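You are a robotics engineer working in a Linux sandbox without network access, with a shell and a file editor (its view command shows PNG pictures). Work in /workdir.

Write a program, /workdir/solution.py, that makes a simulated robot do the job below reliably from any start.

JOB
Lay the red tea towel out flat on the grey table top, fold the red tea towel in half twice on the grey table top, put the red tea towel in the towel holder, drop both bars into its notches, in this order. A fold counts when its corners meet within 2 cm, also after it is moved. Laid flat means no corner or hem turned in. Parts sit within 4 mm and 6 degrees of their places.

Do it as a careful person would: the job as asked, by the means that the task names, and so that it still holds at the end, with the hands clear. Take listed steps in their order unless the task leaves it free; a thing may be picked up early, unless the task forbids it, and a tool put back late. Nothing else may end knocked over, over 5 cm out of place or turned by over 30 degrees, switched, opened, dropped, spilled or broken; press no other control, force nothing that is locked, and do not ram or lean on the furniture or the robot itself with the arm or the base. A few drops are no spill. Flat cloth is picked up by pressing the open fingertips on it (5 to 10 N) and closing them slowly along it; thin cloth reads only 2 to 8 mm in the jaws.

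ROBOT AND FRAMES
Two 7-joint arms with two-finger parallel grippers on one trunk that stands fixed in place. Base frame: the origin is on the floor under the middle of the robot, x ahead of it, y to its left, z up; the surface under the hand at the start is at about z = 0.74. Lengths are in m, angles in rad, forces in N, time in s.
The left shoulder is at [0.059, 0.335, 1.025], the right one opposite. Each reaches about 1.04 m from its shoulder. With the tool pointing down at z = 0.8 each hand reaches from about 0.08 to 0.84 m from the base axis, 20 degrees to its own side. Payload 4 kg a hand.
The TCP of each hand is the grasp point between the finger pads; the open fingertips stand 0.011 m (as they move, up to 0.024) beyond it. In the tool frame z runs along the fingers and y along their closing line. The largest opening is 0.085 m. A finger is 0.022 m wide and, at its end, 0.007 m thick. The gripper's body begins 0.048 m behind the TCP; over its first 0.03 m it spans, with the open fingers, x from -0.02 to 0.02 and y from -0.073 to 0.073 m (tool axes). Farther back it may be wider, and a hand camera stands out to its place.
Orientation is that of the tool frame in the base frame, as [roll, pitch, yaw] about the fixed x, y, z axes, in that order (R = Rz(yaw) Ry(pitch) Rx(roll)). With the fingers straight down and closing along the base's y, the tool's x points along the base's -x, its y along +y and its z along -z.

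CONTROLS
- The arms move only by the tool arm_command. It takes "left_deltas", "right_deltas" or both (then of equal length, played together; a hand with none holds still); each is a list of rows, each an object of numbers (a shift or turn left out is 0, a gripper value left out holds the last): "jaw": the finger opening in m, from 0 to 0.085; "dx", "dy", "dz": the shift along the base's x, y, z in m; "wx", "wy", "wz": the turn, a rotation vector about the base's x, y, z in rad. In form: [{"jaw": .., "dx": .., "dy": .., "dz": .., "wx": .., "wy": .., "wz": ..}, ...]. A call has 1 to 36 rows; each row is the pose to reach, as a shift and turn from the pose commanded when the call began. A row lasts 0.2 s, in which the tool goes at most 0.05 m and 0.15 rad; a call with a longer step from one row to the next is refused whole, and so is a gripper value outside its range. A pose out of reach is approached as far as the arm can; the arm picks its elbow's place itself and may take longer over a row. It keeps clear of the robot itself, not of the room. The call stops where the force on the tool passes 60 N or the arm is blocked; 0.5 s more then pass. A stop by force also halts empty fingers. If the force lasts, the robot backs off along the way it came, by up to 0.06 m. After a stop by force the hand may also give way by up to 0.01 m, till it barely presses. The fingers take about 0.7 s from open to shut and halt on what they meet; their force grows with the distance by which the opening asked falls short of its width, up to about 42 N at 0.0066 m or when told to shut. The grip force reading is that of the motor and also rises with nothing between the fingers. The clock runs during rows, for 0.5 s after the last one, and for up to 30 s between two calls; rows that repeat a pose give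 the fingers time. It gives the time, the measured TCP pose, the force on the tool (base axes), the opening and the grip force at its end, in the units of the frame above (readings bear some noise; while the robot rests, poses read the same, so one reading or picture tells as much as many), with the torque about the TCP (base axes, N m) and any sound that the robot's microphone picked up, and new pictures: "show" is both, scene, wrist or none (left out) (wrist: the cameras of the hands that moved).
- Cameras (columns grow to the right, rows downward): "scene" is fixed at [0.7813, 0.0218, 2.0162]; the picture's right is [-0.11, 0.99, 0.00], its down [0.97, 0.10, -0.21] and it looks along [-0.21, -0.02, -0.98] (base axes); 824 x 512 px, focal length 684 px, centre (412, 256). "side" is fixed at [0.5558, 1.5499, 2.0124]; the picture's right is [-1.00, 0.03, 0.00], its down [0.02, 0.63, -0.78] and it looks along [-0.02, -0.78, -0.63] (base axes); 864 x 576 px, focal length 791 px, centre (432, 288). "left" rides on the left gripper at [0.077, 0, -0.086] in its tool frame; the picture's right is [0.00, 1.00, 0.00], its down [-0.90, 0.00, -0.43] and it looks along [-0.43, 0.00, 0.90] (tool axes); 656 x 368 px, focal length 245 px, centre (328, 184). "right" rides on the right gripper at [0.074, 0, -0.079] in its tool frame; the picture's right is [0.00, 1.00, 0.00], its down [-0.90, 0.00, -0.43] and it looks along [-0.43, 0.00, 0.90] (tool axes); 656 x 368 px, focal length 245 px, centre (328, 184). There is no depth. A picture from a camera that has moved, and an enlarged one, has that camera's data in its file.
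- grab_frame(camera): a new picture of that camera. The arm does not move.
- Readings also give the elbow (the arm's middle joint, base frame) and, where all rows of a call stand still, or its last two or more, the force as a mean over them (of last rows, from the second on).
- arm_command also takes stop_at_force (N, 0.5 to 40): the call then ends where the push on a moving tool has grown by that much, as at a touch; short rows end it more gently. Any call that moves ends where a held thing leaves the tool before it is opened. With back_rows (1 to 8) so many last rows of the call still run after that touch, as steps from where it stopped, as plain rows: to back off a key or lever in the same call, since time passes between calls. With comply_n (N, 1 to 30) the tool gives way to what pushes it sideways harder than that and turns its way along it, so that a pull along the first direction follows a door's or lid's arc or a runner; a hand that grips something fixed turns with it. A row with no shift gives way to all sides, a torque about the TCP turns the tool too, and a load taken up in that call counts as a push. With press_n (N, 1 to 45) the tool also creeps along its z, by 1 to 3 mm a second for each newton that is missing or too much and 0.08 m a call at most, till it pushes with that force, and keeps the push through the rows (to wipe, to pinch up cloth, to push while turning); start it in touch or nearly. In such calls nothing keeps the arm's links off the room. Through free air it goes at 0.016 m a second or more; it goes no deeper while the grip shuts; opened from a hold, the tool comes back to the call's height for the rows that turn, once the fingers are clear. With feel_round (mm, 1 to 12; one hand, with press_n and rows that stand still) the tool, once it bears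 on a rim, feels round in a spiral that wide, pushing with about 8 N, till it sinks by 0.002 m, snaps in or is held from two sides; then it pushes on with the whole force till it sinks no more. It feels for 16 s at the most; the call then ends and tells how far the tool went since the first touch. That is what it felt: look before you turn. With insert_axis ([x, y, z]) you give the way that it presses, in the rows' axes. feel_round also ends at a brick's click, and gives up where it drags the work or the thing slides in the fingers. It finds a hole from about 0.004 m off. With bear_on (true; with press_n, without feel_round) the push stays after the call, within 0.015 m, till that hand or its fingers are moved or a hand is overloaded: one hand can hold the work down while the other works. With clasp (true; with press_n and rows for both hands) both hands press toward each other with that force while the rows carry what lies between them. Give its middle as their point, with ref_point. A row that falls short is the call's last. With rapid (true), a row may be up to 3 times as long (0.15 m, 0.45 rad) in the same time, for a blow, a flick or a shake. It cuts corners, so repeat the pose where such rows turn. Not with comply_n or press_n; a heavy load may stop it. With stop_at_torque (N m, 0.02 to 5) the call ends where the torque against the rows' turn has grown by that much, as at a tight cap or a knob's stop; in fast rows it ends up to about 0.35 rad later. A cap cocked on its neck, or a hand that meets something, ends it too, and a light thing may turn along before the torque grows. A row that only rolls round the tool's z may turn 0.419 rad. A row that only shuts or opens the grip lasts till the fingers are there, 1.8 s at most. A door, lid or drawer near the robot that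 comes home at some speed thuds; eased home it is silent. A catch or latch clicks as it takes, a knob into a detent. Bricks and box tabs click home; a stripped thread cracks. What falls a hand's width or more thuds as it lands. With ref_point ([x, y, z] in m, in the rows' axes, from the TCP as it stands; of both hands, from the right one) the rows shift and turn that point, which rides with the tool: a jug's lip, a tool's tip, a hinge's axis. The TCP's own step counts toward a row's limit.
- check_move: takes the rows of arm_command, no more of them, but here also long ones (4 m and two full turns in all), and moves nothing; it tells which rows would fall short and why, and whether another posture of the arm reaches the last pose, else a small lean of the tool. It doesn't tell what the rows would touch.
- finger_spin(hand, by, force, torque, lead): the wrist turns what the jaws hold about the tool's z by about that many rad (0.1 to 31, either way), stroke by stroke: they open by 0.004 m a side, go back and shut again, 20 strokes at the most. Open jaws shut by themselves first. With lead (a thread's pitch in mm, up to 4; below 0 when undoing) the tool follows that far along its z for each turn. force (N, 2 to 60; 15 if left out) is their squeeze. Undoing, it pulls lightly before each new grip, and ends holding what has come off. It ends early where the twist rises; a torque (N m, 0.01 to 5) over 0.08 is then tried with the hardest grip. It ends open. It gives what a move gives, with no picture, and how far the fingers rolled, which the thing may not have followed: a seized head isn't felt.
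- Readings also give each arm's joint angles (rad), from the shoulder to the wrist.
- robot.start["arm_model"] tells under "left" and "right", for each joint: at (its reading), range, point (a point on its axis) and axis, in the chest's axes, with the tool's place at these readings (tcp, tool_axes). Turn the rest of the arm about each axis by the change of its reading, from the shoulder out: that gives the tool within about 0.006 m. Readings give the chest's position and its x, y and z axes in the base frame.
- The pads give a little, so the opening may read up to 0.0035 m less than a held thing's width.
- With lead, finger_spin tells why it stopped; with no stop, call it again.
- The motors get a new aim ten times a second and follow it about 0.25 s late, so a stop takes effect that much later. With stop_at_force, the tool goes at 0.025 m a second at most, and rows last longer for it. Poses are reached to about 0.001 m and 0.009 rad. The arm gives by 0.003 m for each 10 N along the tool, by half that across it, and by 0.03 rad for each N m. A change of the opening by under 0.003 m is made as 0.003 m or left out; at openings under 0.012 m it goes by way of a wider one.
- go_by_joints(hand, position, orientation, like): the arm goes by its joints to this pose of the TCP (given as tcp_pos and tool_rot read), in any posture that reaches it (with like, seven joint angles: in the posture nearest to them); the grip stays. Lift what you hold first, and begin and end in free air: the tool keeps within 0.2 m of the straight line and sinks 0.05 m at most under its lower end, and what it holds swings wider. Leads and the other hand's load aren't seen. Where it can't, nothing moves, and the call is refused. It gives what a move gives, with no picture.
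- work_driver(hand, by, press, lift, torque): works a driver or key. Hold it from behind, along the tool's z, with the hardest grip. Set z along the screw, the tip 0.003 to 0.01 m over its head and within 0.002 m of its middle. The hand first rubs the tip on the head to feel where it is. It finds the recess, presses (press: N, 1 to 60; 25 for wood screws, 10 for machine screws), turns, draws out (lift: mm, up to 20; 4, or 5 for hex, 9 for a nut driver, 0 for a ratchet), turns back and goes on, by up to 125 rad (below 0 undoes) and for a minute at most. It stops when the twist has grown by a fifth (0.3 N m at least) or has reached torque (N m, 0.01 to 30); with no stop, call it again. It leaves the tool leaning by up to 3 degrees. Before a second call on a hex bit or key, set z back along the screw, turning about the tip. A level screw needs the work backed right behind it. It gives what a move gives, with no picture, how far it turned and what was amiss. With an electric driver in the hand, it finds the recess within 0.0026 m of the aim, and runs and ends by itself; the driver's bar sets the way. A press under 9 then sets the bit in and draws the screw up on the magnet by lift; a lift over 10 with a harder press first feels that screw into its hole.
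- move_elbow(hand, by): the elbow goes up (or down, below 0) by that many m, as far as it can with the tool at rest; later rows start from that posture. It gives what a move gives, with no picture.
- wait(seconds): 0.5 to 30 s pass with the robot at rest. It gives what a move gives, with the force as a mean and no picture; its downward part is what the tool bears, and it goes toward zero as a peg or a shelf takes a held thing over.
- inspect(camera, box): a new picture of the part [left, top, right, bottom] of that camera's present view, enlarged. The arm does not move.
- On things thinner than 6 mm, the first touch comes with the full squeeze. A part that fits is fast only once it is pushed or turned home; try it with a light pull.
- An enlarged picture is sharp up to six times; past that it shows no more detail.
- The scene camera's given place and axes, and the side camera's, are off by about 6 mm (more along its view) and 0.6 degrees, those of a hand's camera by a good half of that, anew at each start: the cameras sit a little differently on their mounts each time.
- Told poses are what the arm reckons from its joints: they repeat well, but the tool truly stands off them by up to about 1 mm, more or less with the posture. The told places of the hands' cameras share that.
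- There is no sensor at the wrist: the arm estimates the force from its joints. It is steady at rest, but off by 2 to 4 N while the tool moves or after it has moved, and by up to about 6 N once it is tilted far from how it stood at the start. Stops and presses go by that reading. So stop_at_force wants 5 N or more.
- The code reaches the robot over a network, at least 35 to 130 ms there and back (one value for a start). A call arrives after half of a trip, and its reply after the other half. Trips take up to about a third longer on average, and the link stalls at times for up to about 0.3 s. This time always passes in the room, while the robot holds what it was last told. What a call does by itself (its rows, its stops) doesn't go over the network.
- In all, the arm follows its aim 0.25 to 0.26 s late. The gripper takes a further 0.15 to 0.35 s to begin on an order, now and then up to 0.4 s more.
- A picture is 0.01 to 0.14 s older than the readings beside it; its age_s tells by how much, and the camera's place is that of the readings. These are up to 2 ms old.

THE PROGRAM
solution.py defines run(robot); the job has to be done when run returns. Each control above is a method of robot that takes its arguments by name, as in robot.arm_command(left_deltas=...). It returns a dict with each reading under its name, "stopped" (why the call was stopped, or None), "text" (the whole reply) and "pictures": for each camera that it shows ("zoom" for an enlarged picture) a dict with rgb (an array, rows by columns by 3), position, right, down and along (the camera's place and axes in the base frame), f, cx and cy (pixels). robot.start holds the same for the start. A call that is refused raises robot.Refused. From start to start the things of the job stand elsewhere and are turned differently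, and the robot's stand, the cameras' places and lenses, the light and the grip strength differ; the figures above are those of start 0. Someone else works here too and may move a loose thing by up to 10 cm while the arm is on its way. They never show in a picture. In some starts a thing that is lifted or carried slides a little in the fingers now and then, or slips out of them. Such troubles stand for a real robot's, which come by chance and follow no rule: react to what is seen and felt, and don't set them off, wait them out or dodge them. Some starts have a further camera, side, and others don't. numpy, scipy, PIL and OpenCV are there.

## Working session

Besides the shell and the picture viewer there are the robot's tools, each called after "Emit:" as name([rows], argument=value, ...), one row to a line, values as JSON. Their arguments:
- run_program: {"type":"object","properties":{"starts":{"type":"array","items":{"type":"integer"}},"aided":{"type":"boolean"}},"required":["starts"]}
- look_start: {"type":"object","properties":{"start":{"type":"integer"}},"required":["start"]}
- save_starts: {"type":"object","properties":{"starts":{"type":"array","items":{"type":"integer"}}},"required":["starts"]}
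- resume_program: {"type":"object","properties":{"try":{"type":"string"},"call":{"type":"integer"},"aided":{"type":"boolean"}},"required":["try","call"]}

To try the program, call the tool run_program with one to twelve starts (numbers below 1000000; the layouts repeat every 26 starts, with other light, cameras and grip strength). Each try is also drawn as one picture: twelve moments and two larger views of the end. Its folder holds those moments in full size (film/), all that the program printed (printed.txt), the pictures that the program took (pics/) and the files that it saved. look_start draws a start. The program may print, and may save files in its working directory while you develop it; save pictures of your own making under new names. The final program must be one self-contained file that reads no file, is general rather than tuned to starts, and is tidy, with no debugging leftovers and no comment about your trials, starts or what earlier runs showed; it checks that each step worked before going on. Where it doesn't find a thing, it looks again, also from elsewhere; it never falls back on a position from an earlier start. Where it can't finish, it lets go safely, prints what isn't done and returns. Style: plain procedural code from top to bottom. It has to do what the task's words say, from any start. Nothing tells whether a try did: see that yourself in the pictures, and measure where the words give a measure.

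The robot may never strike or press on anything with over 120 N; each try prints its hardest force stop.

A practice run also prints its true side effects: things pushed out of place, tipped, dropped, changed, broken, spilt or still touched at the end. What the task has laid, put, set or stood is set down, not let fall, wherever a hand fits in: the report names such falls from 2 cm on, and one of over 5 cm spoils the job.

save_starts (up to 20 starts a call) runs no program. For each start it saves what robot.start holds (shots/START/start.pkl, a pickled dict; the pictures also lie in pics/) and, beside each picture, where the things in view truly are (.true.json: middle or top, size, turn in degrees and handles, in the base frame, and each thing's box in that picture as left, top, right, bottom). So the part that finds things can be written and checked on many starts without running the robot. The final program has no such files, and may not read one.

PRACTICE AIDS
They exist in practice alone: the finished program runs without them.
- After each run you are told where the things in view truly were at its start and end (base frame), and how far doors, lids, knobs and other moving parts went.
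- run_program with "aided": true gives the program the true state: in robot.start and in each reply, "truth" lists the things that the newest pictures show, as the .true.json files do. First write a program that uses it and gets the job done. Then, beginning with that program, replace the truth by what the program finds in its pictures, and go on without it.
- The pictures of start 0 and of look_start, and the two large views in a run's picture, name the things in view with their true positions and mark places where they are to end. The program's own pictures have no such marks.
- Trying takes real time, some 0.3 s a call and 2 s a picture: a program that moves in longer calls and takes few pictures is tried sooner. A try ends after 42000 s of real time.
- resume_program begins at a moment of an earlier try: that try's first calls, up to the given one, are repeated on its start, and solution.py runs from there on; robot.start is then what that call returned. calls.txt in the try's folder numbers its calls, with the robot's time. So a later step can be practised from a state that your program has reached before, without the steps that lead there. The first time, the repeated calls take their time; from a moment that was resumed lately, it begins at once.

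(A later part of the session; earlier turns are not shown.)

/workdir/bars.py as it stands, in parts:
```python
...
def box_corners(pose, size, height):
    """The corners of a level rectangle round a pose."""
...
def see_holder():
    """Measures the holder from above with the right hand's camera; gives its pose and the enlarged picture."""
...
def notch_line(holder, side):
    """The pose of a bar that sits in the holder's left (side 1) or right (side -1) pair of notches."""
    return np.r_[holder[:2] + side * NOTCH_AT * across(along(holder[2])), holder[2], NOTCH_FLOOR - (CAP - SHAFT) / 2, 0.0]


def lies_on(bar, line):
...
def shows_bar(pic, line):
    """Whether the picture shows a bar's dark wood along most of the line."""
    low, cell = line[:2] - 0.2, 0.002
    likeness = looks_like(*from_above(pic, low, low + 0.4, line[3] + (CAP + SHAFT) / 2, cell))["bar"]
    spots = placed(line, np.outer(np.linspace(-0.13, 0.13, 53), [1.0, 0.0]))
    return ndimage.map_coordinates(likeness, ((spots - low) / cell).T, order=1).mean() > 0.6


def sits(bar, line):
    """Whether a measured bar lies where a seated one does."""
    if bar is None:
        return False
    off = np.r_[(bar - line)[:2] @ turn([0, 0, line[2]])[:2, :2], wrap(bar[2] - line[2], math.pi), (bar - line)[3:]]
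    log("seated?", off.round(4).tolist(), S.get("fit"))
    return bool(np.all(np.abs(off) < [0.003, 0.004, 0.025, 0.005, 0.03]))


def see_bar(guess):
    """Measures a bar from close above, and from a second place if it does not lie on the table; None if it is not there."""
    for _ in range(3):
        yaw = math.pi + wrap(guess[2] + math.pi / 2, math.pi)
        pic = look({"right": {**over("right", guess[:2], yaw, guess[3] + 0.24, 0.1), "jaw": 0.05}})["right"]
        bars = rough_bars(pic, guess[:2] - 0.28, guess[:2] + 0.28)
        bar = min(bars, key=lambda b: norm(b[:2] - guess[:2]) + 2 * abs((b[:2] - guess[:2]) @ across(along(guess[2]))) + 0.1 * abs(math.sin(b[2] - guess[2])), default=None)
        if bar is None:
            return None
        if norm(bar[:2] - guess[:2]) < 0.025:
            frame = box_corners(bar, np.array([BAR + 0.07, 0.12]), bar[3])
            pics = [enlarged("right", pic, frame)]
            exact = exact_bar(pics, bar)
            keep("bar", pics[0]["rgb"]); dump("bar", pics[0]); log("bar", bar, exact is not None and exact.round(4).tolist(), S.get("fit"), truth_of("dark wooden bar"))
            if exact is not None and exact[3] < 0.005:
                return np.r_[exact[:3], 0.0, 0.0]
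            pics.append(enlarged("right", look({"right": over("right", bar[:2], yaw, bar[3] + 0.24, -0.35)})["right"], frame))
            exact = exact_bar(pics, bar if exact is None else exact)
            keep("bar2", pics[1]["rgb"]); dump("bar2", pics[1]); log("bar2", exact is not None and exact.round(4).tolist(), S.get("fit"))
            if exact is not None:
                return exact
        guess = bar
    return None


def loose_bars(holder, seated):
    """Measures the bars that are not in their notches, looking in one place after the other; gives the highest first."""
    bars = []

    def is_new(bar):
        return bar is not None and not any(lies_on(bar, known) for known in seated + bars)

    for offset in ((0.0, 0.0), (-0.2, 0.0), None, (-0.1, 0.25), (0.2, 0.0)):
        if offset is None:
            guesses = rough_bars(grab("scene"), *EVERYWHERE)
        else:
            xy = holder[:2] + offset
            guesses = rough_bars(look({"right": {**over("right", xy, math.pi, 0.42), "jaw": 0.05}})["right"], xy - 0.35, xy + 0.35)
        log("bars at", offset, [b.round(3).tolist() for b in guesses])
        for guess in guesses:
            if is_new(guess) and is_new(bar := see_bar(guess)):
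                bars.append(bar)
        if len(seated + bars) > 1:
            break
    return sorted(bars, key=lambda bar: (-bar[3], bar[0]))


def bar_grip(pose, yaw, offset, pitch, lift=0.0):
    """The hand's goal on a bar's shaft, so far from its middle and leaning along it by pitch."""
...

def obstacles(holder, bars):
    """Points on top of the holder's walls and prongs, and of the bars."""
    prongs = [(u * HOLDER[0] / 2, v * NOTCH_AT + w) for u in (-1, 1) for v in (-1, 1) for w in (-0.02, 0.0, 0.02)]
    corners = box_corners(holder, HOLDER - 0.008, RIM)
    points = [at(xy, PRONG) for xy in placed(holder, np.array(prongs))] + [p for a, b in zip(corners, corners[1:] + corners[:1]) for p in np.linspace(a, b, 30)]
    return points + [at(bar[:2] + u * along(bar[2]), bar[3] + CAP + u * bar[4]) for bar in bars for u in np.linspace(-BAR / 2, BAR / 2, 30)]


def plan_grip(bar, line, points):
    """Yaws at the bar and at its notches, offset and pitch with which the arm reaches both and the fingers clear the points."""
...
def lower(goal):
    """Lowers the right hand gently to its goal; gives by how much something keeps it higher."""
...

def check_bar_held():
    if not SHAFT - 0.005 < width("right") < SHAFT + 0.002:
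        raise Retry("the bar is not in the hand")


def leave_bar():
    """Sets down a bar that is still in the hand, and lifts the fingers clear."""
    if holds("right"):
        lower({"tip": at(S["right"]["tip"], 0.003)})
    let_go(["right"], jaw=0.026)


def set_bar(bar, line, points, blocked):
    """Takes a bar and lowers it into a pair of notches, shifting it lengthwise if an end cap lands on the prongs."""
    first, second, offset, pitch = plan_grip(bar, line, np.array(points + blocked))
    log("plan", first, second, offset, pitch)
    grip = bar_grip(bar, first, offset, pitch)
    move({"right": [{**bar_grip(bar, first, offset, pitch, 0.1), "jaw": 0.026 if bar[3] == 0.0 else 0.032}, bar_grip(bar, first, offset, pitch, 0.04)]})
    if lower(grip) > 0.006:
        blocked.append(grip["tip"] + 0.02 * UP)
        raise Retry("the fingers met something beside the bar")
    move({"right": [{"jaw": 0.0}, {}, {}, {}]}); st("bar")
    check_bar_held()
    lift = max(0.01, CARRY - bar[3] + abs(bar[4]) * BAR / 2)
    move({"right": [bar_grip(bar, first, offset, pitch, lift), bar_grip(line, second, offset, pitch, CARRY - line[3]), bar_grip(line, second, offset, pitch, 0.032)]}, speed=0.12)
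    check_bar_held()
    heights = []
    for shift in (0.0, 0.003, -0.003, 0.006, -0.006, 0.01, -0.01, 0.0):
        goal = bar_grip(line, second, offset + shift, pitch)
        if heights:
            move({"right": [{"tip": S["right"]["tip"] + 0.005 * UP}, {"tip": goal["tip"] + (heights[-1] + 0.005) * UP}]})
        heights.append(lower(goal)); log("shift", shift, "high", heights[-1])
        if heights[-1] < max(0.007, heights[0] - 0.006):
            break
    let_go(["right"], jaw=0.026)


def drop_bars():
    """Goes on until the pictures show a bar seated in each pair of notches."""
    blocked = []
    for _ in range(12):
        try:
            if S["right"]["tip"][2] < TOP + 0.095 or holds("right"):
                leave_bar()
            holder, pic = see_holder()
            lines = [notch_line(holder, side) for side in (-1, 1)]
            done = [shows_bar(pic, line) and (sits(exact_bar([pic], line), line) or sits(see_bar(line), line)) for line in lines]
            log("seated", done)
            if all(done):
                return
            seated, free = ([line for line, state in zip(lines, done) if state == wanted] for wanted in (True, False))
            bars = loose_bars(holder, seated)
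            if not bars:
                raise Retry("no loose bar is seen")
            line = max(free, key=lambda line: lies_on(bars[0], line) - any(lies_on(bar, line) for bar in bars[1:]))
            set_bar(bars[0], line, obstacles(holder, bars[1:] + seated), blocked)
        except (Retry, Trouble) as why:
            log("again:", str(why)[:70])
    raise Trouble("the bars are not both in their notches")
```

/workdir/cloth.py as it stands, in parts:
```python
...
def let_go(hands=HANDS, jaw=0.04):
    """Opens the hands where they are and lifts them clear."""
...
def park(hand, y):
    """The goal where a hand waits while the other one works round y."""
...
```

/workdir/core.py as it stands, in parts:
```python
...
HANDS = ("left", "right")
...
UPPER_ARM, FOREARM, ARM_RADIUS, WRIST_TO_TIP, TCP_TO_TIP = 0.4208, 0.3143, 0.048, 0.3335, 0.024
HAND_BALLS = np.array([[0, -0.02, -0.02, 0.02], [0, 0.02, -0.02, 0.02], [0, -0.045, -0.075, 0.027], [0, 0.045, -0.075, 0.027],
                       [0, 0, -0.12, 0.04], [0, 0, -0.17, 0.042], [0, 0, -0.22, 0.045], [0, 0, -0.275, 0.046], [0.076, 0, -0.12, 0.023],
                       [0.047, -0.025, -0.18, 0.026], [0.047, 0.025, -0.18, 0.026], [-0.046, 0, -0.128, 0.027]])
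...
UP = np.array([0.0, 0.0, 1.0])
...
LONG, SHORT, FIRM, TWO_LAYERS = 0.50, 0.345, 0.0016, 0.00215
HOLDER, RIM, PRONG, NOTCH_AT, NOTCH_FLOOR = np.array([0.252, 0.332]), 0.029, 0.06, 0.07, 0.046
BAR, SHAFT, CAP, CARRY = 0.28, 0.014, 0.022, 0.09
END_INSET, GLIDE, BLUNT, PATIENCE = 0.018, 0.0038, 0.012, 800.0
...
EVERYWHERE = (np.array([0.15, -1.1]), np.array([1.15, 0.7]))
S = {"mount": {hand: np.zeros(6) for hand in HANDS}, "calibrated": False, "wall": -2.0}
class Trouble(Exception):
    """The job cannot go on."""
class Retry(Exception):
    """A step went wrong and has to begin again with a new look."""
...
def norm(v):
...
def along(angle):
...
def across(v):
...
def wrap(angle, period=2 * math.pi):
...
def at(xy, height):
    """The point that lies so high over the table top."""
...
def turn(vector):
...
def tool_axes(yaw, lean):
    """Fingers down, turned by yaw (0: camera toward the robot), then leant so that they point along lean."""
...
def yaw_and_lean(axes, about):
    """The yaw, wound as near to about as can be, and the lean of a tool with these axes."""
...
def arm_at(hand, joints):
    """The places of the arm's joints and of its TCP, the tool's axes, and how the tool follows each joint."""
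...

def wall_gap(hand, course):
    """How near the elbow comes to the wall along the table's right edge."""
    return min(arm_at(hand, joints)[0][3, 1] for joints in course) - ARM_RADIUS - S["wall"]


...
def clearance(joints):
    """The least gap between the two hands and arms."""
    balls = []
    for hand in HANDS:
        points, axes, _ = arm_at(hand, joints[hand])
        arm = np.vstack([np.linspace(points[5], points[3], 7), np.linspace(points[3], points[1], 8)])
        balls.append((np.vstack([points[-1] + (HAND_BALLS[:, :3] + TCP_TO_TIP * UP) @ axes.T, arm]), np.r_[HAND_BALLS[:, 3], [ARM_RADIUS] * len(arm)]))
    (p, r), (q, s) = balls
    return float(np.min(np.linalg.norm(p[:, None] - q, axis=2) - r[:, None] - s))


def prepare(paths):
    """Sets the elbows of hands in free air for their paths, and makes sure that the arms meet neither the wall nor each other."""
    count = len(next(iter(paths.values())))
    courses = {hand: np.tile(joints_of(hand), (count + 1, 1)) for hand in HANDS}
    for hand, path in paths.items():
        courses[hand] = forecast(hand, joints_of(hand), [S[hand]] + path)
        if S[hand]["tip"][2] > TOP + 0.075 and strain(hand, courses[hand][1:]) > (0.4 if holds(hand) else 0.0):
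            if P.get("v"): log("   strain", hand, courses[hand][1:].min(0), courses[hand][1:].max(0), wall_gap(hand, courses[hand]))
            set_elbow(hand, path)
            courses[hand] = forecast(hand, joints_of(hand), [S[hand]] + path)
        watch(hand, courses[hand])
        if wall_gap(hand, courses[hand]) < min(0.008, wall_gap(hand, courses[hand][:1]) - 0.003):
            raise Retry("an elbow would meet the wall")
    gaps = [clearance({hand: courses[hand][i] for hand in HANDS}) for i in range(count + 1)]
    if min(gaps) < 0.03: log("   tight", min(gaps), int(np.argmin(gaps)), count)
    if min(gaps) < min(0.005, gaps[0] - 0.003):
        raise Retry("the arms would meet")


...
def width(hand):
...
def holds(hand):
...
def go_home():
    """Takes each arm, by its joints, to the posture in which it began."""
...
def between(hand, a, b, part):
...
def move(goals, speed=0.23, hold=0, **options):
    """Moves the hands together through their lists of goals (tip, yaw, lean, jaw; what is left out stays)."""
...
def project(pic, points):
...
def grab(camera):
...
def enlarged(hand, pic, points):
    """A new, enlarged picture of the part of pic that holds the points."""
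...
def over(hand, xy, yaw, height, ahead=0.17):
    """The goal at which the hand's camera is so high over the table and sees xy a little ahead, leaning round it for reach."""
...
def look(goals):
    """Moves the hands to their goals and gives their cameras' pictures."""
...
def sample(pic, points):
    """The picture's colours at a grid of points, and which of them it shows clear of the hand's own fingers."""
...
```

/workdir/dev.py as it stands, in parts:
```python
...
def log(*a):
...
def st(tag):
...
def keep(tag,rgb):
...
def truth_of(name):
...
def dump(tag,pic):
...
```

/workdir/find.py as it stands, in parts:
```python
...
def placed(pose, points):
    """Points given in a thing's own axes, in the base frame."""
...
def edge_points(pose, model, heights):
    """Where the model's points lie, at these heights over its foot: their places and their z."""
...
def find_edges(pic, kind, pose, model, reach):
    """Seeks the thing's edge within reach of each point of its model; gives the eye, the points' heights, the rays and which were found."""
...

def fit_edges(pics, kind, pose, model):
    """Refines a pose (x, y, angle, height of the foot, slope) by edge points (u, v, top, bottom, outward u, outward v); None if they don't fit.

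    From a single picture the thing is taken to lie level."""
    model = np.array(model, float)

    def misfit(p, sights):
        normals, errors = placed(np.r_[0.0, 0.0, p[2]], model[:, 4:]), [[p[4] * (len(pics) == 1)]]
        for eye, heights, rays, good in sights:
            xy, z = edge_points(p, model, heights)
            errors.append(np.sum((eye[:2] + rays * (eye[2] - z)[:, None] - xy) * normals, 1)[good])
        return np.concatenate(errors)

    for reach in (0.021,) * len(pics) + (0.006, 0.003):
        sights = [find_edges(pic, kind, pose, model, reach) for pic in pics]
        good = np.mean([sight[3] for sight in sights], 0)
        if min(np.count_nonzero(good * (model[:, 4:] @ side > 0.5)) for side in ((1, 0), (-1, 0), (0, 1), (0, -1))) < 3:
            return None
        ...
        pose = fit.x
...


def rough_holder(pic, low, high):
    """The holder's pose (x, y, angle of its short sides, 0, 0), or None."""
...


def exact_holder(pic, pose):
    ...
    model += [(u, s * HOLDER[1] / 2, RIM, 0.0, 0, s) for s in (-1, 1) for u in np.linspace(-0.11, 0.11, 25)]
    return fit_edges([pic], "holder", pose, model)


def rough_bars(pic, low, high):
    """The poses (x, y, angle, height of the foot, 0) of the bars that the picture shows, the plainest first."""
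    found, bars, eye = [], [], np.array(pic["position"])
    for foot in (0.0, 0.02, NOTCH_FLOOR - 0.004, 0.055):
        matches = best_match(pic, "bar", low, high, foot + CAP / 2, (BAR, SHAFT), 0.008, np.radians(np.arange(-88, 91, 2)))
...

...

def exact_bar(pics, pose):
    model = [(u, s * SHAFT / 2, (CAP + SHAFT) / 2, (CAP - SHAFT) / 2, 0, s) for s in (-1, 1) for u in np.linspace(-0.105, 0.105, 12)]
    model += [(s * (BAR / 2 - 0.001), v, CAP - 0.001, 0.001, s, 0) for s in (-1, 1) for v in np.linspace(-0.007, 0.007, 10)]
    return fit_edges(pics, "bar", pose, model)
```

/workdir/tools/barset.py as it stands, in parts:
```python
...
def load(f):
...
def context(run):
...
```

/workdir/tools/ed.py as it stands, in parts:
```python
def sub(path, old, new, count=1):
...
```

View /tmp/m.png

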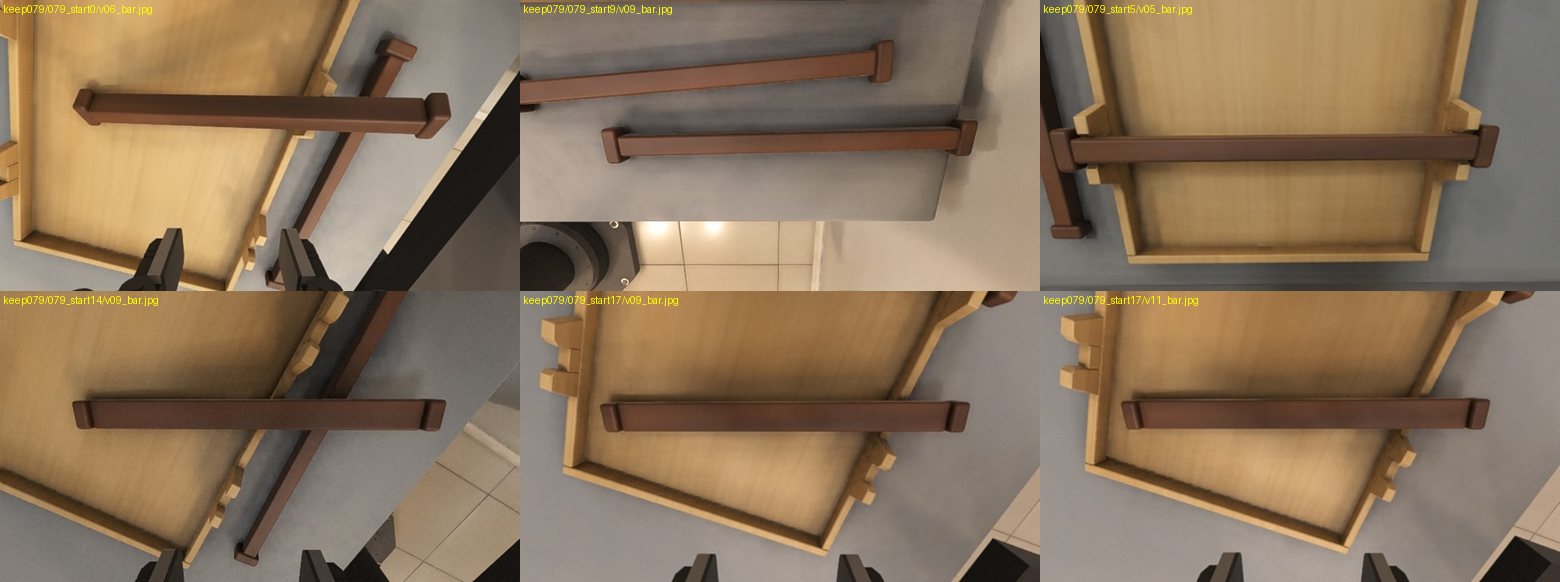

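```bash
cd /workdir; cat > /tmp/t9.py <<'E'
exec(open('/workdir/tools/barset.py').read())
for run,f in (('7','v07_bar'),('7','v11_bar'),('7','v06_bar'),('7','v04_bar')):
    r='/workdir/keep079/079_start'+run; context(r)
    p,t=pickle.load(open(f'{r}/{f}.pkl','rb'))
    bars=[b for b in t if b['name']=='dark wooden bar' and 'centre' in b]
    b=min(bars,key=lambda b:norm(project(p,b['centre'])-np.array(p['rgb'].shape[1::-1])/2))
    print(b, p['position'])
    a=math.radians(b['yaw']+90); c=np.array(b['centre'])
    v=np.arange(-0.02,0.02,0.0005)
    for u in (0.0,0.1):
        pts=np.array([[np.r_[c[:2]+(u+du)*along(a)+w*across(along(a)),c[2]] for w in v] for du in np.linspace(-.005,.005,9)])
        rgb,_=sample(p,pts); d=(rgb[...,0]-rgb[...,2]).mean(0); g=np.gradient(d)
        print(u,'edges',v[g.argmax()].round(4),v[g.argmin()].round(4),'view',((p['position'][:2]-c[:2])@across(along(a))/(p['position'][2]-c[2])).round(3))
E
python3 /tmp/t9.py; ls keep078 keep077; cat /tmp/t8.py
```

```text
{'name': 'dark wooden bar', 'centre': [0.301, -0.55, 0.753], 'size': [0.026, 0.28, 0.022], 'yaw': -146.0, 'tilt': 90, 'foot_top_z': [0.74, 0.766]} [ 0.32908296 -0.52926497  1.00279992]
0.0 edges -0.0115 0.0105 view 0.14
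0.1 edges -0.0085 0.0145 view 0.14
{'name': 'dark wooden bar', 'centre': [0.301, -0.55, 0.753], 'size': [0.026, 0.28, 0.022], 'yaw': -146.0, 'tilt': 90, 'foot_top_z': [0.74, 0.766]} [ 0.32828263 -0.53026895  1.00280611]
0.0 edges -0.012 0.0105 view 0.135
0.1 edges -0.009 0.0135 view 0.135
{'name': 'dark wooden bar', 'centre': [0.327, -0.404, 0.751], 'size': [0.026, 0.28, 0.022], 'yaw': -176.0, 'tilt': 0, 'foot_top_z': [0.74, 0.762]} [ 0.37038837 -0.39780156  1.00271288]
0.0 edges -0.008 0.0065 view 0.174
0.1 edges -0.008 0.0065 view 0.174
{'name': 'dark wooden bar', 'centre': [0.271, -0.492, 0.751], 'size': [0.026, 0.28, 0.022], 'yaw': -179.0, 'tilt': 0, 'foot_top_z': [0.74, 0.762]} [ 0.29945817 -0.49488766  0.98300458]
0.0 edges -0.008 0.0065 view 0.122
0.1 edges -0.0085 0.006 view 0.122
keep077:
077_start0
077_start1
077_start11
077_start13
077_start14
077_start16
077_start18
077_start2
077_start3
077_start5
077_start7
077_start8

keep078:
078_start1
078_start11
078_start13
078_start15
078_start17
078_start18
078_start2
078_start3
078_start4
078_start5
078_start6
078_start8
exec(open('/workdir/tools/barset.py').read())
for run in sorted(glob.glob('keep07[78]/*')):
    fs=sorted(glob.glob(run+'/v*_holder.pkl')+glob.glob(run+'/v*_bar.pkl'))
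    if len(fs)<3: continue
    context(run); print(run)
    for f in fs:
        p,tr=pickle.load(open(f,'rb')); tb=[(np.array(t['centre']),t['yaw'],t.get('tilt')) for t in tr if t['name']=='dark wooden bar' and 'centre' in t]
        if 'holder' in f:
            h=exact_holder(p,np.r_[S['holder'][:3],0,0])
            if h is None: print('no holder',f); continue
            out=[]
            for s in (-1,1):
                line=notch_line(np.r_[h[:3],0,0],s); low=line[:2]-.2
                lk=looks_like(*from_above(p,low,low+.4,line[3]+.018,.002))['bar']; v=ndimage.map_coordinates(lk,((placed(line,np.outer(np.linspace(-.13,.13,53),[1.,0]))-low)/.002).T,order=1).mean()
                there=any(norm(c[:2]-line[:2])<.01 for c,_,_ in tb)
                out.append(f'{int(there)}:{v:.2f}')
                if there:
                    for sl in (0,):
                        b=exact_bar([p],line); out.append('None' if b is None else str(((b-line)*1000).round(1)))
            print('  ',f[-14:-4],*out)
        else:
            c=on_plane(p,[p['rgb'].shape[1]/2,p['rgb'].shape[0]/2],.751); t=min(tb,key=lambda t:norm(t[0][:2]-c[:2]))
            g=np.r_[t[0][:2],math.radians(t[1]+90),t[0][2]-.751,0]
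            print('  ',f[-11:-4],*['None' if (b:=exact_bar([p],g)) is None else ((b-g)*1000).round(1) for sl in (0,)])
```

```bash
cd /workdir; for f in core find cloth fold bars main dev; do cp $f.py tools/${f}_079.py; done; cat > /tmp/e1.py <<'E'
exec(open('/workdir/tools/ed.py').read())
sub('core.py','''HOLDER, RIM, PRONG, NOTCH_AT, NOTCH_FLOOR = np.array([0.252, 0.332]), 0.029, 0.06, 0.07, 0.046
BAR, SHAFT, CAP, CARRY = 0.28, 0.014, 0.022, 0.09''','''HOLDER, RIM, PRONG, NOTCH_AT, SEAT = np.array([0.252, 0.332]), 0.029, 0.06, 0.07, 0.042
BAR, SHAFT, SHAFT_DEPTH, CAP, CARRY = 0.28, 0.014, 0.021, 0.022, 0.09''')
sub('core.py','''def wall_gap(hand, course):
    """How near the elbow comes to the wall along the table's right edge."""
    return min(arm_at(hand, joints)[0][3, 1] for joints in course) - ARM_RADIUS - S["wall"]
''','''def balls_of(hand, joints):
    """The middles and radii of balls that fill the hand and the arm."""
    points, axes, _ = arm_at(hand, joints)
    arm = np.vstack([np.linspace(points[5], points[3], 7), np.linspace(points[3], points[1], 8)])
    return np.vstack([points[-1] + (HAND_BALLS[:, :3] + TCP_TO_TIP * UP) @ axes.T, arm]), np.r_[HAND_BALLS[:, 3], [ARM_RADIUS] * len(arm)]


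def wall_gap(hand, course):
    """How near the hand or the arm comes to the wall along the table's right edge."""
    return min(np.min(middles[:, 1] - radii) for middles, radii in (balls_of(hand, joints) for joints in course)) - S["wall"]
''')
between('core.py','''    balls = []
    for hand in HANDS:''','''    return float(np.min(np.linalg.norm(p[:, None] - q''','''    (p, r), (q, s) = (balls_of(hand, joints[hand]) for hand in HANDS)
''')
sub('core.py','an elbow would meet the wall','an arm would meet the wall')
between('find.py','def fit_edges','def rough_holder','''def fit_edges(pics, kind, start, model):
    """Refines a pose (x, y, angle, height of the foot, slope) by edge points (u, v, top, bottom, outward u, outward v).

    Gives the share of the points that fit, and the pose. One picture has to show all four sides, and the thing is then taken to
    lie level. An edge seen too far out counts less, as it may belong to something that lies behind."""
    model, pose = np.array(model, float), start

    def misfit(p, sights):
        normals, errors = placed(np.r_[0.0, 0.0, p[2]], model[:, 4:]), []
        for eye, heights, rays, good in sights:
            xy, z = edge_points(p, model, heights)
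            errors += list(np.sum((eye[:2] + rays * (eye[2] - z)[:, None] - xy) * normals, 1)[good])
        return np.r_[p[4] * (len(pics) == 1), 0.002 * (p - start), np.minimum(errors, 0.5 * np.array(errors))]

    for reach in (0.021,) * len(pics) + (0.006, 0.003):
        sights = [find_edges(pic, kind, pose, model, reach) for pic in pics]
        found = np.array([[np.sum(good & (model[:, 4:] @ side > 0.5)) > 2 for side in ((1, 0), (-1, 0), (0, 1), (0, -1))] for *_, good in sights])
        if not (found[:, 2:].all() and found[:, :2].any()) or found.sum() < 4:
            return 0.0, None
        fit = optimize.least_squares(misfit, pose, loss="soft_l1" if reach > 0.01 else "cauchy", f_scale=0.0006, args=(sights,))
        pose = fit.x
    share = np.sum(np.abs(fit.fun[6:]) < 0.001) / (len(pics) * len(model))
    S["fit"] = S.get("fit", ())[-1:] + (round(float(share), 2),)
    return share, pose if share > 0.3 and abs(pose[4]) < 0.4 else None


''')
sub('find.py','return fit_edges([pic], "holder", pose, model)','return fit_edges([pic], "holder", pose, model)[1]')
sub('find.py','NOTCH_FLOOR - 0.004','SEAT')
s=open('find.py').read(); i=s.index('def exact_bar')
open('find.py','w').write(s[:i]+'''def exact_bar(pics, pose):
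    """The pose of a bar that lies upright or on its side, whichever fits better; None if neither does."""
    fits = []
    for wide, tall in ((SHAFT, SHAFT_DEPTH), (SHAFT_DEPTH, SHAFT)):
        model = [(u, s * wide / 2, (CAP + tall) / 2, (CAP - tall) / 2, 0, s) for s in (-1, 1) for u in np.linspace(-0.105, 0.105, 12)]
        model += [(s * (BAR / 2 - 0.001), v, CAP - 0.001, 0.001, s, 0) for s in (-1, 1) for v in np.linspace(-0.007, 0.007, 10)]
        fits.append(fit_edges(pics, "bar", pose, model))
    return max(fits, key=lambda fit: fit[0])[1]
''')
sub('bars.py','NOTCH_FLOOR - (CAP - SHAFT) / 2','SEAT')
sub('bars.py','line[3] + (CAP + SHAFT) / 2','line[3] + CAP')
sub('bars.py','[0.003, 0.004, 0.025, 0.005, 0.03]','[0.004, 0.004, 0.025, 0.005, 0.03]')
between('bars.py','def see_bar','def loose_bars','''def see_bar(guess):
    """Measures a bar from two places close above it; None if it is not there."""
    for tries in range(3):
        yaw = 3.4 + wrap(guess[2] + math.pi / 2 - 3.4, math.pi)
        pic = look({"right": {**over("right", guess[:2], yaw, guess[3] + 0.24, 0.12), "jaw": 0.06}})["right"]
        bars = rough_bars(pic, guess[:2] - 0.28, guess[:2] + 0.28)
        bar = min(bars, key=lambda b: norm(b[:2] - guess[:2]) + 2 * abs((b[:2] - guess[:2]) @ across(along(guess[2]))) + 0.1 * abs(math.sin(b[2] - guess[2])), default=None)
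        if bar is None:
            return None
        if norm(bar[:2] - guess[:2]) < 0.025 or tries == 2:
            frame = box_corners(bar, np.array([BAR + 0.07, 0.12]), bar[3])
            pics = [enlarged("right", pic, frame), enlarged("right", look({"right": over("right", bar[:2], yaw, bar[3] + 0.24, 0.5)})["right"], frame)]
            exact = exact_bar(pics, bar)
            keep("bar", np.vstack([p["rgb"] for p in pics])); dump("bar", pics); log("bar", bar, exact is not None and exact.round(4).tolist(), S.get("fit"), truth_of("dark wooden bar"))
            if exact is not None:
                return exact if exact[3] > 0.006 or abs(exact[4]) > 0.03 else np.r_[exact[:3], 0.0, 0.0]
        guess = bar
    return None


''')
between('bars.py','def check_bar_held','def drop_bars','''def check_bar_held():
    if not SHAFT - 0.005 < width("right") < 2 * SHAFT:
        raise Retry("the bar is not in the hand")


def leave_bar():
    """Sets down a bar that is still in the hand, and lifts the fingers clear."""
    if holds("right"):
        lower({"tip": at(S["right"]["tip"], 0.003)})
    let_go(["right"], jaw=width("right") + 0.012)


def stand_up(bar, yaw, offset, pitch, lift):
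    """Carries a bar that lay on its side to the free part of the table, tilts it past its tipping point and sets it down."""
    table, outward = S["table"], np.array([1.0, 0.0, 0.0])
    spot = np.array([table["near"] + 0.4, table["right"] + BAR / 2 + 0.12, math.pi / 2, 0.0, 0.0])
    level = bar_grip(spot, math.pi / 2 if yaw < math.pi else 1.5 * math.pi, offset, pitch, CARRY)
    tilted = yaw_and_lean(turn([0.0, -TILT, 0.0]) @ tool_axes(level["yaw"], level["lean"]), level["yaw"])
    move({"left": park("left", spot[1] + 0.1)})
    move({"right": [bar_grip(bar, yaw, offset, pitch, lift), level, {**tilted, "tip": at(level["tip"], 0.04)}]}, speed=0.12)
    check_bar_held()
    lower({"tip": at(level["tip"], 0.012)}); st("tilted")
    tip = S["right"]["tip"] + 0.0145 * (math.cos(TILT) * outward + math.sin(TILT) * UP)
    move({"right": [{"jaw": 0.05, "tip": tip}, {}, {}, {}, {"tip": tip - 0.04 * outward}, {"tip": at(tip - 0.06 * outward, 0.12)}]}, speed=0.08)
    return spot


def take_bar(bar, yaw, offset, pitch, blocked):
    """Grips a bar by its shaft; False if it lies on its side, and then the fingertips hold it less deeply."""
    grip = bar_grip(bar, yaw, offset, pitch)
    move({"right": [{**bar_grip(bar, yaw, offset, pitch, 0.1), "jaw": 0.032}, bar_grip(bar, yaw, offset, pitch, 0.04)]})
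    if lower(grip) > 0.006:
        blocked.append(grip["tip"] + 0.02 * UP)
        raise Retry("the fingers met something beside the bar")
    move({"right": [{"jaw": 0.0}, {}, {}, {}]}); st("bar")
    check_bar_held()
    if width("right") < SHAFT + 0.003:
        return True
    move({"right": [{"jaw": 0.032}, {}, {}, {}, bar_grip(bar, yaw, offset, pitch, 0.005), {"jaw": 0.0}, {}, {}, {}]}); st("side")
    check_bar_held()
    return width("right") < SHAFT + 0.003


def set_bar(bar, line, points, blocked):
    """Takes a bar and lowers it into a pair of notches, shifting it lengthwise if an end cap lands on the prongs."""
    first, second, offset, pitch = plan_grip(bar, line, np.array(points + blocked))
    log("plan", first, second, offset, pitch)
    lift = max(0.01, CARRY - bar[3] + abs(bar[4]) * BAR / 2)
    if not take_bar(bar, first, offset, pitch, blocked):
        if (bar := see_bar(stand_up(bar, first, offset, pitch, lift))) is None:
            raise Retry("the bar is not where it was set down")
        return bar
    move({"right": [bar_grip(bar, first, offset, pitch, lift), bar_grip(line, second, offset, pitch, CARRY - line[3]), bar_grip(line, second, offset, pitch, 0.032)]}, speed=0.12)
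    check_bar_held()
    heights = []
    for shift in (0.0, 0.003, -0.003, 0.006, -0.006, 0.01, -0.01, 0.0):
        goal = bar_grip(line, second, offset + shift, pitch)
        if heights:
            move({"right": [{"tip": S["right"]["tip"] + 0.005 * UP}, {"tip": goal["tip"] + (heights[-1] + 0.005) * UP}]})
        heights.append(lower(goal)); log("shift", shift, "high", heights[-1])
        if heights[-1] < max(0.007, heights[0] - 0.006):
            break
    let_go(["right"], jaw=0.026)
    return None


''')
sub('core.py','SHAFT_DEPTH, CAP, CARRY = 0.28, 0.014, 0.021, 0.022, 0.09','SHAFT_DEPTH, CAP, CARRY, TILT = 0.28, 0.014, 0.021, 0.022, 0.09, 0.95')
E
python3 /tmp/e1.py; cat tools/ed.py; sed -n '/^def drop_bars/,$p' bars.py
```

```text
def sub(path, old, new, count=1):
    s=open(path).read(); assert s.count(old)>=1,(path,old); s=s.replace(old,new) if count==0 else s.replace(old,new,count); open(path,'w').write(s)
def between(path,a,b,new):
    s=open(path).read(); i=s.index(a); j=s.index(b,i); open(path,'w').write(s[:i]+new+s[j:])
def drop_bars():
    """Goes on until the pictures show a bar seated in each pair of notches."""
    blocked = []
    for _ in range(12):
        try:
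            if S["right"]["tip"][2] < TOP + 0.095 or holds("right"):
                leave_bar()
            holder, pic = see_holder()
            lines = [notch_line(holder, side) for side in (-1, 1)]
            done = [shows_bar(pic, line) and (sits(exact_bar([pic], line), line) or sits(see_bar(line), line)) for line in lines]
            log("seated", done)
            if all(done):
                return
            seated, free = ([line for line, state in zip(lines, done) if state == wanted] for wanted in (True, False))
            bars = loose_bars(holder, seated)
            if not bars:
                raise Retry("no loose bar is seen")
            line = max(free, key=lambda line: lies_on(bars[0], line) - any(lies_on(bar, line) for bar in bars[1:]))
            set_bar(bars[0], line, obstacles(holder, bars[1:] + seated), blocked)
        except (Retry, Trouble) as why:
            log("again:", str(why)[:70])
    raise Trouble("the bars are not both in their notches")
```

```bash
cd /workdir; cat > /tmp/e2.py <<'E'
exec(open('/workdir/tools/ed.py').read())
between('bars.py','def stand_up','def take_bar','''def stand_up(bar, yaw, offset, pitch):
    """Carries a bar that lay on its side to the free part of the table, tilts it past its tipping point and sets it down."""
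    spot, outward = np.r_[spare_place(), math.pi / 2, 0.0, 0.0], np.array([1.0, 0.0, 0.0])
    level = bar_grip(spot, math.pi / 2 if yaw < math.pi else 1.5 * math.pi, offset, pitch, CARRY)
    tilted = yaw_and_lean(turn([0.0, -TILT, 0.0]) @ tool_axes(level["yaw"], level["lean"]), level["yaw"])
    move({"right": [lifted(bar, yaw, offset, pitch), level, {**tilted, "tip": at(level["tip"], 0.04)}]}, speed=0.12)
    check_bar_held()
    lower({"tip": at(level["tip"], 0.012)}); st("tilted")
    tip = S["right"]["tip"] + 0.0145 * (math.cos(TILT) * outward + math.sin(TILT) * UP)
    move({"right": [{"jaw": 0.05, "tip": tip}, {}, {}, {}, {"tip": tip - 0.04 * outward}, {"tip": at(tip - 0.06 * outward, 0.12)}]}, speed=0.08)


''')
between('bars.py','def set_bar','    check_bar_held()\n    heights','''def set_bar(bar, line, points, blocked):
    """Takes a bar and lowers it into a pair of notches, shifting it lengthwise if an end cap lands on the prongs."""
    first, second, offset, pitch = plan_grip(bar, line, np.array(points + blocked))
    log("plan", first, second, offset, pitch)
    if not take_bar(bar, first, offset, pitch, blocked):
        stand_up(bar, first, offset, pitch)
        return
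    move({"right": [lifted(bar, first, offset, pitch), bar_grip(line, second, offset, pitch, CARRY - line[3]), bar_grip(line, second, offset, pitch, 0.032)]}, speed=0.12)
''')
sub('bars.py','''    let_go(["right"], jaw=0.026)
    return None
''','''    let_go(["right"], jaw=0.026)
''')
sub('bars.py','def obstacles','''def lifted(bar, yaw, offset, pitch):
    """The hand's goal straight over its grip, at which both ends of the bar clear the holder."""
    return bar_grip(bar, yaw, offset, pitch, max(0.01, CARRY - bar[3] + abs(bar[4]) * BAR / 2))


def obstacles''')
between('bars.py','def loose_bars','    def is_new','''def spare_place():
    """Where a bar can be laid along y, once the towel has left the table."""
    return np.array([max(0.68, S["table"]["near"] + 0.2), S["table"]["right"] + BAR / 2 + 0.12])


def loose_bars(holder, seated):
    """Measures the bars that are not in their notches, looking in one place after the other; gives the highest first."""
    bars = []

''')
between('bars.py','    for offset in ((0.0, 0.0)','        for guess in guesses','''    for xy in (holder[:2] - [0.17, 0.0], holder[:2], spare_place(), None, holder[:2] + [0.2, 0.0]):
        if xy is None:
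            guesses = rough_bars(grab("scene"), *EVERYWHERE)
        else:
            guesses = rough_bars(look({"right": {**over("right", xy, math.pi, 0.42), "jaw": 0.06}})["right"], xy - 0.35, xy + 0.35)
        log("bars at", xy, [b.round(3).tolist() for b in guesses])
''')
sub('bars.py','key=lambda line: lies_on(bars[0], line) - any(lies_on(bar, line) for bar in bars[1:]))','key=lambda line: (lies_on(bars[0], line), not any(lies_on(bar, line) for bar in bars[1:])))')
sub('bars.py','''            holder, pic = see_holder()
''','''            move({"left": park("left", spare_place()[1] + 0.1)})
            holder, pic = see_holder()
''')
sub('bars.py','''            log("again:", str(why)[:70])
    raise Trouble("the bars''','''            log("again:", str(why)[:70])
            if rounds % 4 == 3 and not holds("right"):
                go_home()
    raise Trouble("the bars''')
sub('bars.py','for _ in range(12):','for rounds in range(12):')
E
python3 /tmp/e2.py; cat tools/fake.py | head -90; python3 /tmp/t8.py 2>&1 | head -70
```

```text
# kinematic dry run (least-change IK) of the fold / carry / look / bar motions for all table places
import pickle,sys
for f in ('core','find','cloth','fold','bars','main','dev','exp'): exec(open(f'/workdir/{f}.py').read())
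L=[]
def log(*a): L.append(a)
def st(*a): pass
def gaps(): return ''
def trace(*a): pass
def keep(*a): pass
def jw(*a): pass
def edge_middle(box,way,reach): return box['middle']+way*reach
def dump(*a): pass
def watch(*a): pass
def close_look(aims,find):
    look({h: {**over(h, t["point"] + 0.02 * t["inward"], yaw, 0.225, 0.24), "jaw": 0.07} for h, (t, yaw) in aims.items()}); return {h:t for h,(t,y) in aims.items()}
class Fake:
    class Refused(Exception): pass
    def __init__(s,start):
        s.q={h:np.array(start[h+'_joint angles'],float) for h in HANDS}; s.t=0; s.stat={}; s.jaw=dict.fromkeys(HANDS,0.085); s.grip=0.004
    def rep(s):
        d={'stopped':None,'text':'','time_s':s.t,'chest position':[0,0,1.025],'pictures':{h:{'position':np.zeros(3),'right':UP,'down':UP,'along':UP,'rgb':0} for h in HANDS}}
        for h in HANDS:
            p,ax,_=arm_at(h,s.q[h]); d.update({h+'_tcp_pos':p[-1],h+'_tool_rot':Rotation.from_matrix(ax).as_euler('xyz'),h+'_width':max(s.grip,s.jaw[h]),h+'_joint angles':s.q[h].tolist()})
        return d
    def grab_frame(s,camera): return s.rep()
    def tally(s):
        x=s.stat; x['gap']=min(x.get('gap',9),clearance(s.q)); x['wall']=min(x.get('wall',9),wall_gap('right',[s.q['right']]))
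        for h in HANDS:
            lo,hi=np.transpose(S['arms'][h]['range']); room=np.minimum(s.q[h]-lo,hi-s.q[h])
            if room.min()<x.get('room',(9,))[0]: x['room']=(room.min(),h[0]+str(room.argmin()+1))
    def go_by_joints(s,hand,position,orientation,like):
        dev=norm(arm_at(hand,(s.q[hand]+like)/2)[0][-1]-position); s.stat['dev']=max(s.stat.get('dev',0),dev*(1 if holds(hand) else 0.3)); s.q[hand]=np.array(like); s.stat['n']=s.stat.get('n',0)+1; s.t+=2; s.tally(); return s.rep()
    def arm_command(s,**k):
        hs=[h for h in HANDS if h+'_deltas' in k]; base={h:arm_at(h,s.q[h]) for h in hs}; prev={h:np.zeros(6) for h in hs}; n=len(k[hs[0]+'_deltas']); assert 1<=n<=36
        for i in range(n):
            for h in hs:
                row=k[h+'_deltas'][i]; v=np.array([row[x] for x in ('dx','dy','dz','wx','wy','wz')]); s.jaw[h]=row.get('jaw',s.jaw[h]); assert 0<=s.jaw[h]<=0.085
                assert norm(v[:3]-prev[h][:3])<=0.05 and norm(turn_vector(turn(v[3:])@turn(prev[h][3:]).T))<=0.15,(v,prev); prev[h]=v
                for _ in range(3):
                    p,ax,J=arm_at(h,s.q[h]); e=np.r_[base[h][0][-1]+v[:3]-p[-1],turn_vector(turn(v[3:])@base[h][1]@ax.T)]
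                    s.q[h]=s.q[h]+J.T@np.linalg.solve(J@J.T+1e-5*np.eye(6),e)
            s.tally()
        s.t+=0.2*n+0.5
        return s.rep()
def stage(name,fn,keep=False):
    r=None
    if not keep: S['robot'].stat={}
    try: r=fn(); err=''
    except Retry as e: err='!!'+str(e)
    x=S['robot'].stat; room=x.get('room',(9,''))
    print(f" {name}:"+(f"g{x['gap']*1000:.0f}" if x.get('gap',9)<0.06 else '')+(f"w{x['wall']*1000:.0f}" if x.get('wall',9)<0.05 else '')+(f"[{room[1]} {room[0]:.2f}]" if room[0]<0.1 else '')+(f"e{x['n']}" if 'n' in x else '')+(f"d{x['dev']*1000:.0f}" if x.get('dev',0)>0.004 else '')+''.join('FLIP' for h in HANDS if abs(S['robot'].q[h][2])>1.4)+err,end='',flush=True); S['robot'].stat={}; return r
LAY={0:(.578,.026),1:(.678,-.424),4:(.578,-.374),5:(.678,.026),6:(.778,.026),7:(.578,-.174),9:(.728,-.324),10:(.728,-.024),13:(.628,-.024),15:(.678,-.074),17:(.578,-.274),11:(.778,-.224),8:(.628,-.224),14:(.778,-.124)}
def setup(i):
    tb=LAY[i]; start=pickle.load(open(f'/workdir/shots/{i}/start.pkl','rb')); S['arms']=start['arm_model']; S['now']=start
    for h in HANDS: S.pop(h,None)
    S['robot']=Fake(start); note(S['robot'].rep())
    for h in HANDS: read_hand(h)
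    set_table(tb); S['holder']=np.array([tb[0]-.06,tb[1]-.3,0,0,0]); return tb
if __name__=='__main__':
  only=sys.argv[1].split(',') if len(sys.argv)>1 else None
  for kv in sys.argv[2:]: P[kv.split('=')[0]]=float(kv.split('=')[1])
  want=lambda k: only is None or k in only
  for i in LAY:
    tb=setup(i); T=S['table']; print(tb,end='')
    stage('sv',survey_pictures); m=np.array([T['front']+SHORT/2,T['middle']])
    ends={h:dict(point=np.array([T['front']-.02,T['middle']+k*.245]),inward=unit([1,-k]),clean=False) for h,k in SIDE.items()}; fars={h:dict(point=np.array([T['front']+.335,T['middle']+k*.245]),inward=unit([-1,-k]),clean=False) for h,k in SIDE.items()}
    if want('flat'):
      _zv,_ft=zone_view,find_tips
      zone_view=lambda *a:None; show=lambda *a,**k:None
      for holder in HANDS:
        def seq():
            global find_tips,zone_view
            move({OTHER[holder]: park(OTHER[holder], T['middle'])})
            take_tip(holder,dict(point=np.array([tb[0]-.1,T['middle']+.05*SIDE[holder]]),inward=along(1.0+i),clean=True))
            y=np.clip(0.0,T['middle']-.15,T['middle']+.15)
            globals()['free_end']=lambda *a:dict(point=np.array([T['near']+.07,y]),inward=along(0.2*SIDE[holder]),clean=True)
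            take_lowest(holder); zone_view=lambda *a:None
            lay_diagonal(); k=HANDS[i%2]; hand_over(OTHER[k])
            find_tips=lambda v:[dict(point=S[k]['tip'][:2]+[-.26,-SIDE[k]*.39],inward=unit([1,SIDE[k]*.2]),clean=True,angle=1.5,weave=1)]; zone_view=lambda *a:1
            take_peak(OTHER[k]); zone_view=lambda *a:None
            span=stretch(.39,.38,LONG); draw_in(span,SHORT,T['front']+SHORT-.015,.014); let_go(); survey_pictures()
        stage('open'+holder[0],seq)
      zone_view,find_tips=_zv,_ft
      stage('cal',lambda:[look({h: over(h, m+[0,SIDE[h]*.16], side_yaw(h) + SIDE[h] * by, height, 0.2) for h in HANDS}) for by, height in ((0.0, 0.26), (math.pi / 2, 0.3), (math.pi, 0.26), (math.pi, 0.44), (math.pi / 2, 0.44))]+[survey_pictures(),look({h: over(h, m+[0,SIDE[h]*.2], side_yaw(h), 0.27, 0.2) for h in HANDS})])
      stage('hem',lambda:lay_from_hem(ends,0.0))
      for whole in (0,1):
        survey_pictures()
        for h,ls in strokes_for(None,[fars,ends],whole).items():
          t0=S['robot'].t; stage('sm'+h[0],lambda:smooth(h,ls,m)); print(f'({S["robot"].t-t0:.0f})',end='')
      def drop(hs):
keep077/077_start0
   v22_holder 0:0.03 0:0.03
   v26_holder 0:0.07 0:0.07
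   v27_bar [-1.1  0.5 -5.9 -1.8 -0. ]
   v28_holder 0:0.08 0:0.07
   v29_holder 1:1.00 [-2.7  3.8  1.4 19.4 -0. ] 0:0.07
   v30_bar [-0.4  0.8  1.2 -1.6 -0. ]
   v31_holder 1:1.00 None 0:0.07
   v32_holder 1:1.00 [-0.7  0.1 -2.3 -2.1 -0. ] 1:0.93 [-0.1  0.4 -3.3 -1.7 -0. ]
keep077/077_start11
   v23_holder 0:0.05 0:0.03
   v27_holder 0:0.11 0:0.09
   v28_bar [-0.9 -0.5  6.6 -0.2 -0. ]
   v29_holder 0:0.12 0:0.09
   v30_holder 1:1.00 [-1.1  1.2  4.1  9.4 -0. ] 0:0.10
   v31_holder 1:1.00 [-1.1  1.1  3.2  9.2 -0. ] 0:0.08
   v32_holder 1:1.00 [-1.1  1.3 -0.6  9.4 -0. ] 0:0.09
   v33_holder 1:1.00 [-1.   1.3  0.2  9.2 -0. ] 0:0.10
   v34_holder 1:1.00 [-1.   1.4 -3.2  9.2 -0. ] 0:0.09
   v35_holder 1:1.00 [-1.1  1.1  3.2  9.4 -0. ] 0:0.08
keep077/077_start13
   v22_holder 0:0.06 0:0.06
   v26_holder 0:0.08 0:0.12
   v27_bar [-0.1  1.  -2.4 -0.9 -0. ]
   v28_holder 0:0.12 0:0.12
   v29_holder 1:1.00 [ 0.6  1.8  1.3  8.2 -0. ] 0:0.13
   v30_bar [ 0.2  0.7  5.3 -1.2  0. ]
   v31_holder 1:1.00 None 0:0.09
   v32_holder 1:1.00 [ 1.5  0.4 -4.4 -1.1 -0. ] 1:0.95 [-1.3  0.2 -2.3 -0.7 -0. ]
keep077/077_start14
   v25_holder 0:0.05 0:0.03
   v29_holder 0:0.07 0:0.07
   v30_bar [-1.  -1.  -8.8 -1.2 -0. ]
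   v31_bar [-0.8 -0.7 -9.3 -1.2 -0. ]
   v32_bar [-0.9 -1.1 -9.  -1.6 -0. ]
   v33_bar [-0.7 -0.7 -7.8 -0.8 -0. ]
   v34_holder 0:0.08 0:0.10
   v35_holder 1:1.00 [-1.4 -1.2 -6.3 -1.5  0. ] 0:0.10
   v36_bar [-0.2  0.2 -2.  -1.   0. ]
   v37_holder 0:0.07 0:0.08
   v38_holder 0:0.08 1:0.94 [ 0.1 -0.9 -1.6 -1.  -0. ]
   v39_bar [-0.7  0.  -2.5 -1.1  0. ]
   v40_holder 0:0.08 0:0.10
   v41_holder 1:1.00 [-0.1 -1.8 20.3 -1.2  0. ] 0:0.08
   v42_bar [-1.  -0.6 -5.5 -1.  -0. ]
   v43_holder 1:1.00 [ 0.4 -2.1 10.4 -3.7  0. ] 0:0.10
keep077/077_start16
   v34_holder 0:0.03 0:0.05
   v38_holder 0:0.06 0:0.07
   v39_bar [-0.9 -0.2  1.9 -1.   0. ]
   v40_holder 0:0.08 0:0.09
   v41_holder 1:1.00 [-1.8  4.1  7.2 26.2 -0. ] 0:0.08
   v42_bar [-1.2 -1.   0.1 -0.6 -0. ]
   v43_holder 1:1.00 [ 1.7 -0.7 -6.7 -3.2  0. ] 0:0.09
   v44_holder 1:1.00 [ 1.4 -0.3 -4.6 -0.7 -0. ] 1:1.00 [-0.  -0.7 -1.1 -1.  -0. ]
keep077/077_start18
   v22_holder 0:0.03 0:0.02
   v26_holder 0:0.07 0:0.08
   v27_bar [ 0.2  0.2 12.  -0.2  0. ]
   v28_holder 0:0.08 0:0.08
   v29_holder 1:1.00 [ -3.4   2.4 -12.2  17.1   0. ] 0:0.08
   v30_bar [ 0.2 -0.1 13.7 -0.1  0. ]
   v31_holder 1:1.00 None 0:0.09
   v32_holder 1:1.00 [ 0.8 -0.4 -2.2 -0.5  0. ] 1:0.99 [-0.4 -0.5  0.1 -0.3 -0. ]
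keep077/077_start7
   v22_holder 0:0.04 0:0.04
   v26_holder 0:0.06 0:0.07
   v27_bar [ 0.6  0.1  1.  -1.4  0. ]
   v28_holder 0:0.05 0:0.06
   v29_holder 1:0.98 [ 1.2 -0.2  3.3 -1.6 -0. ] 0:0.06
```

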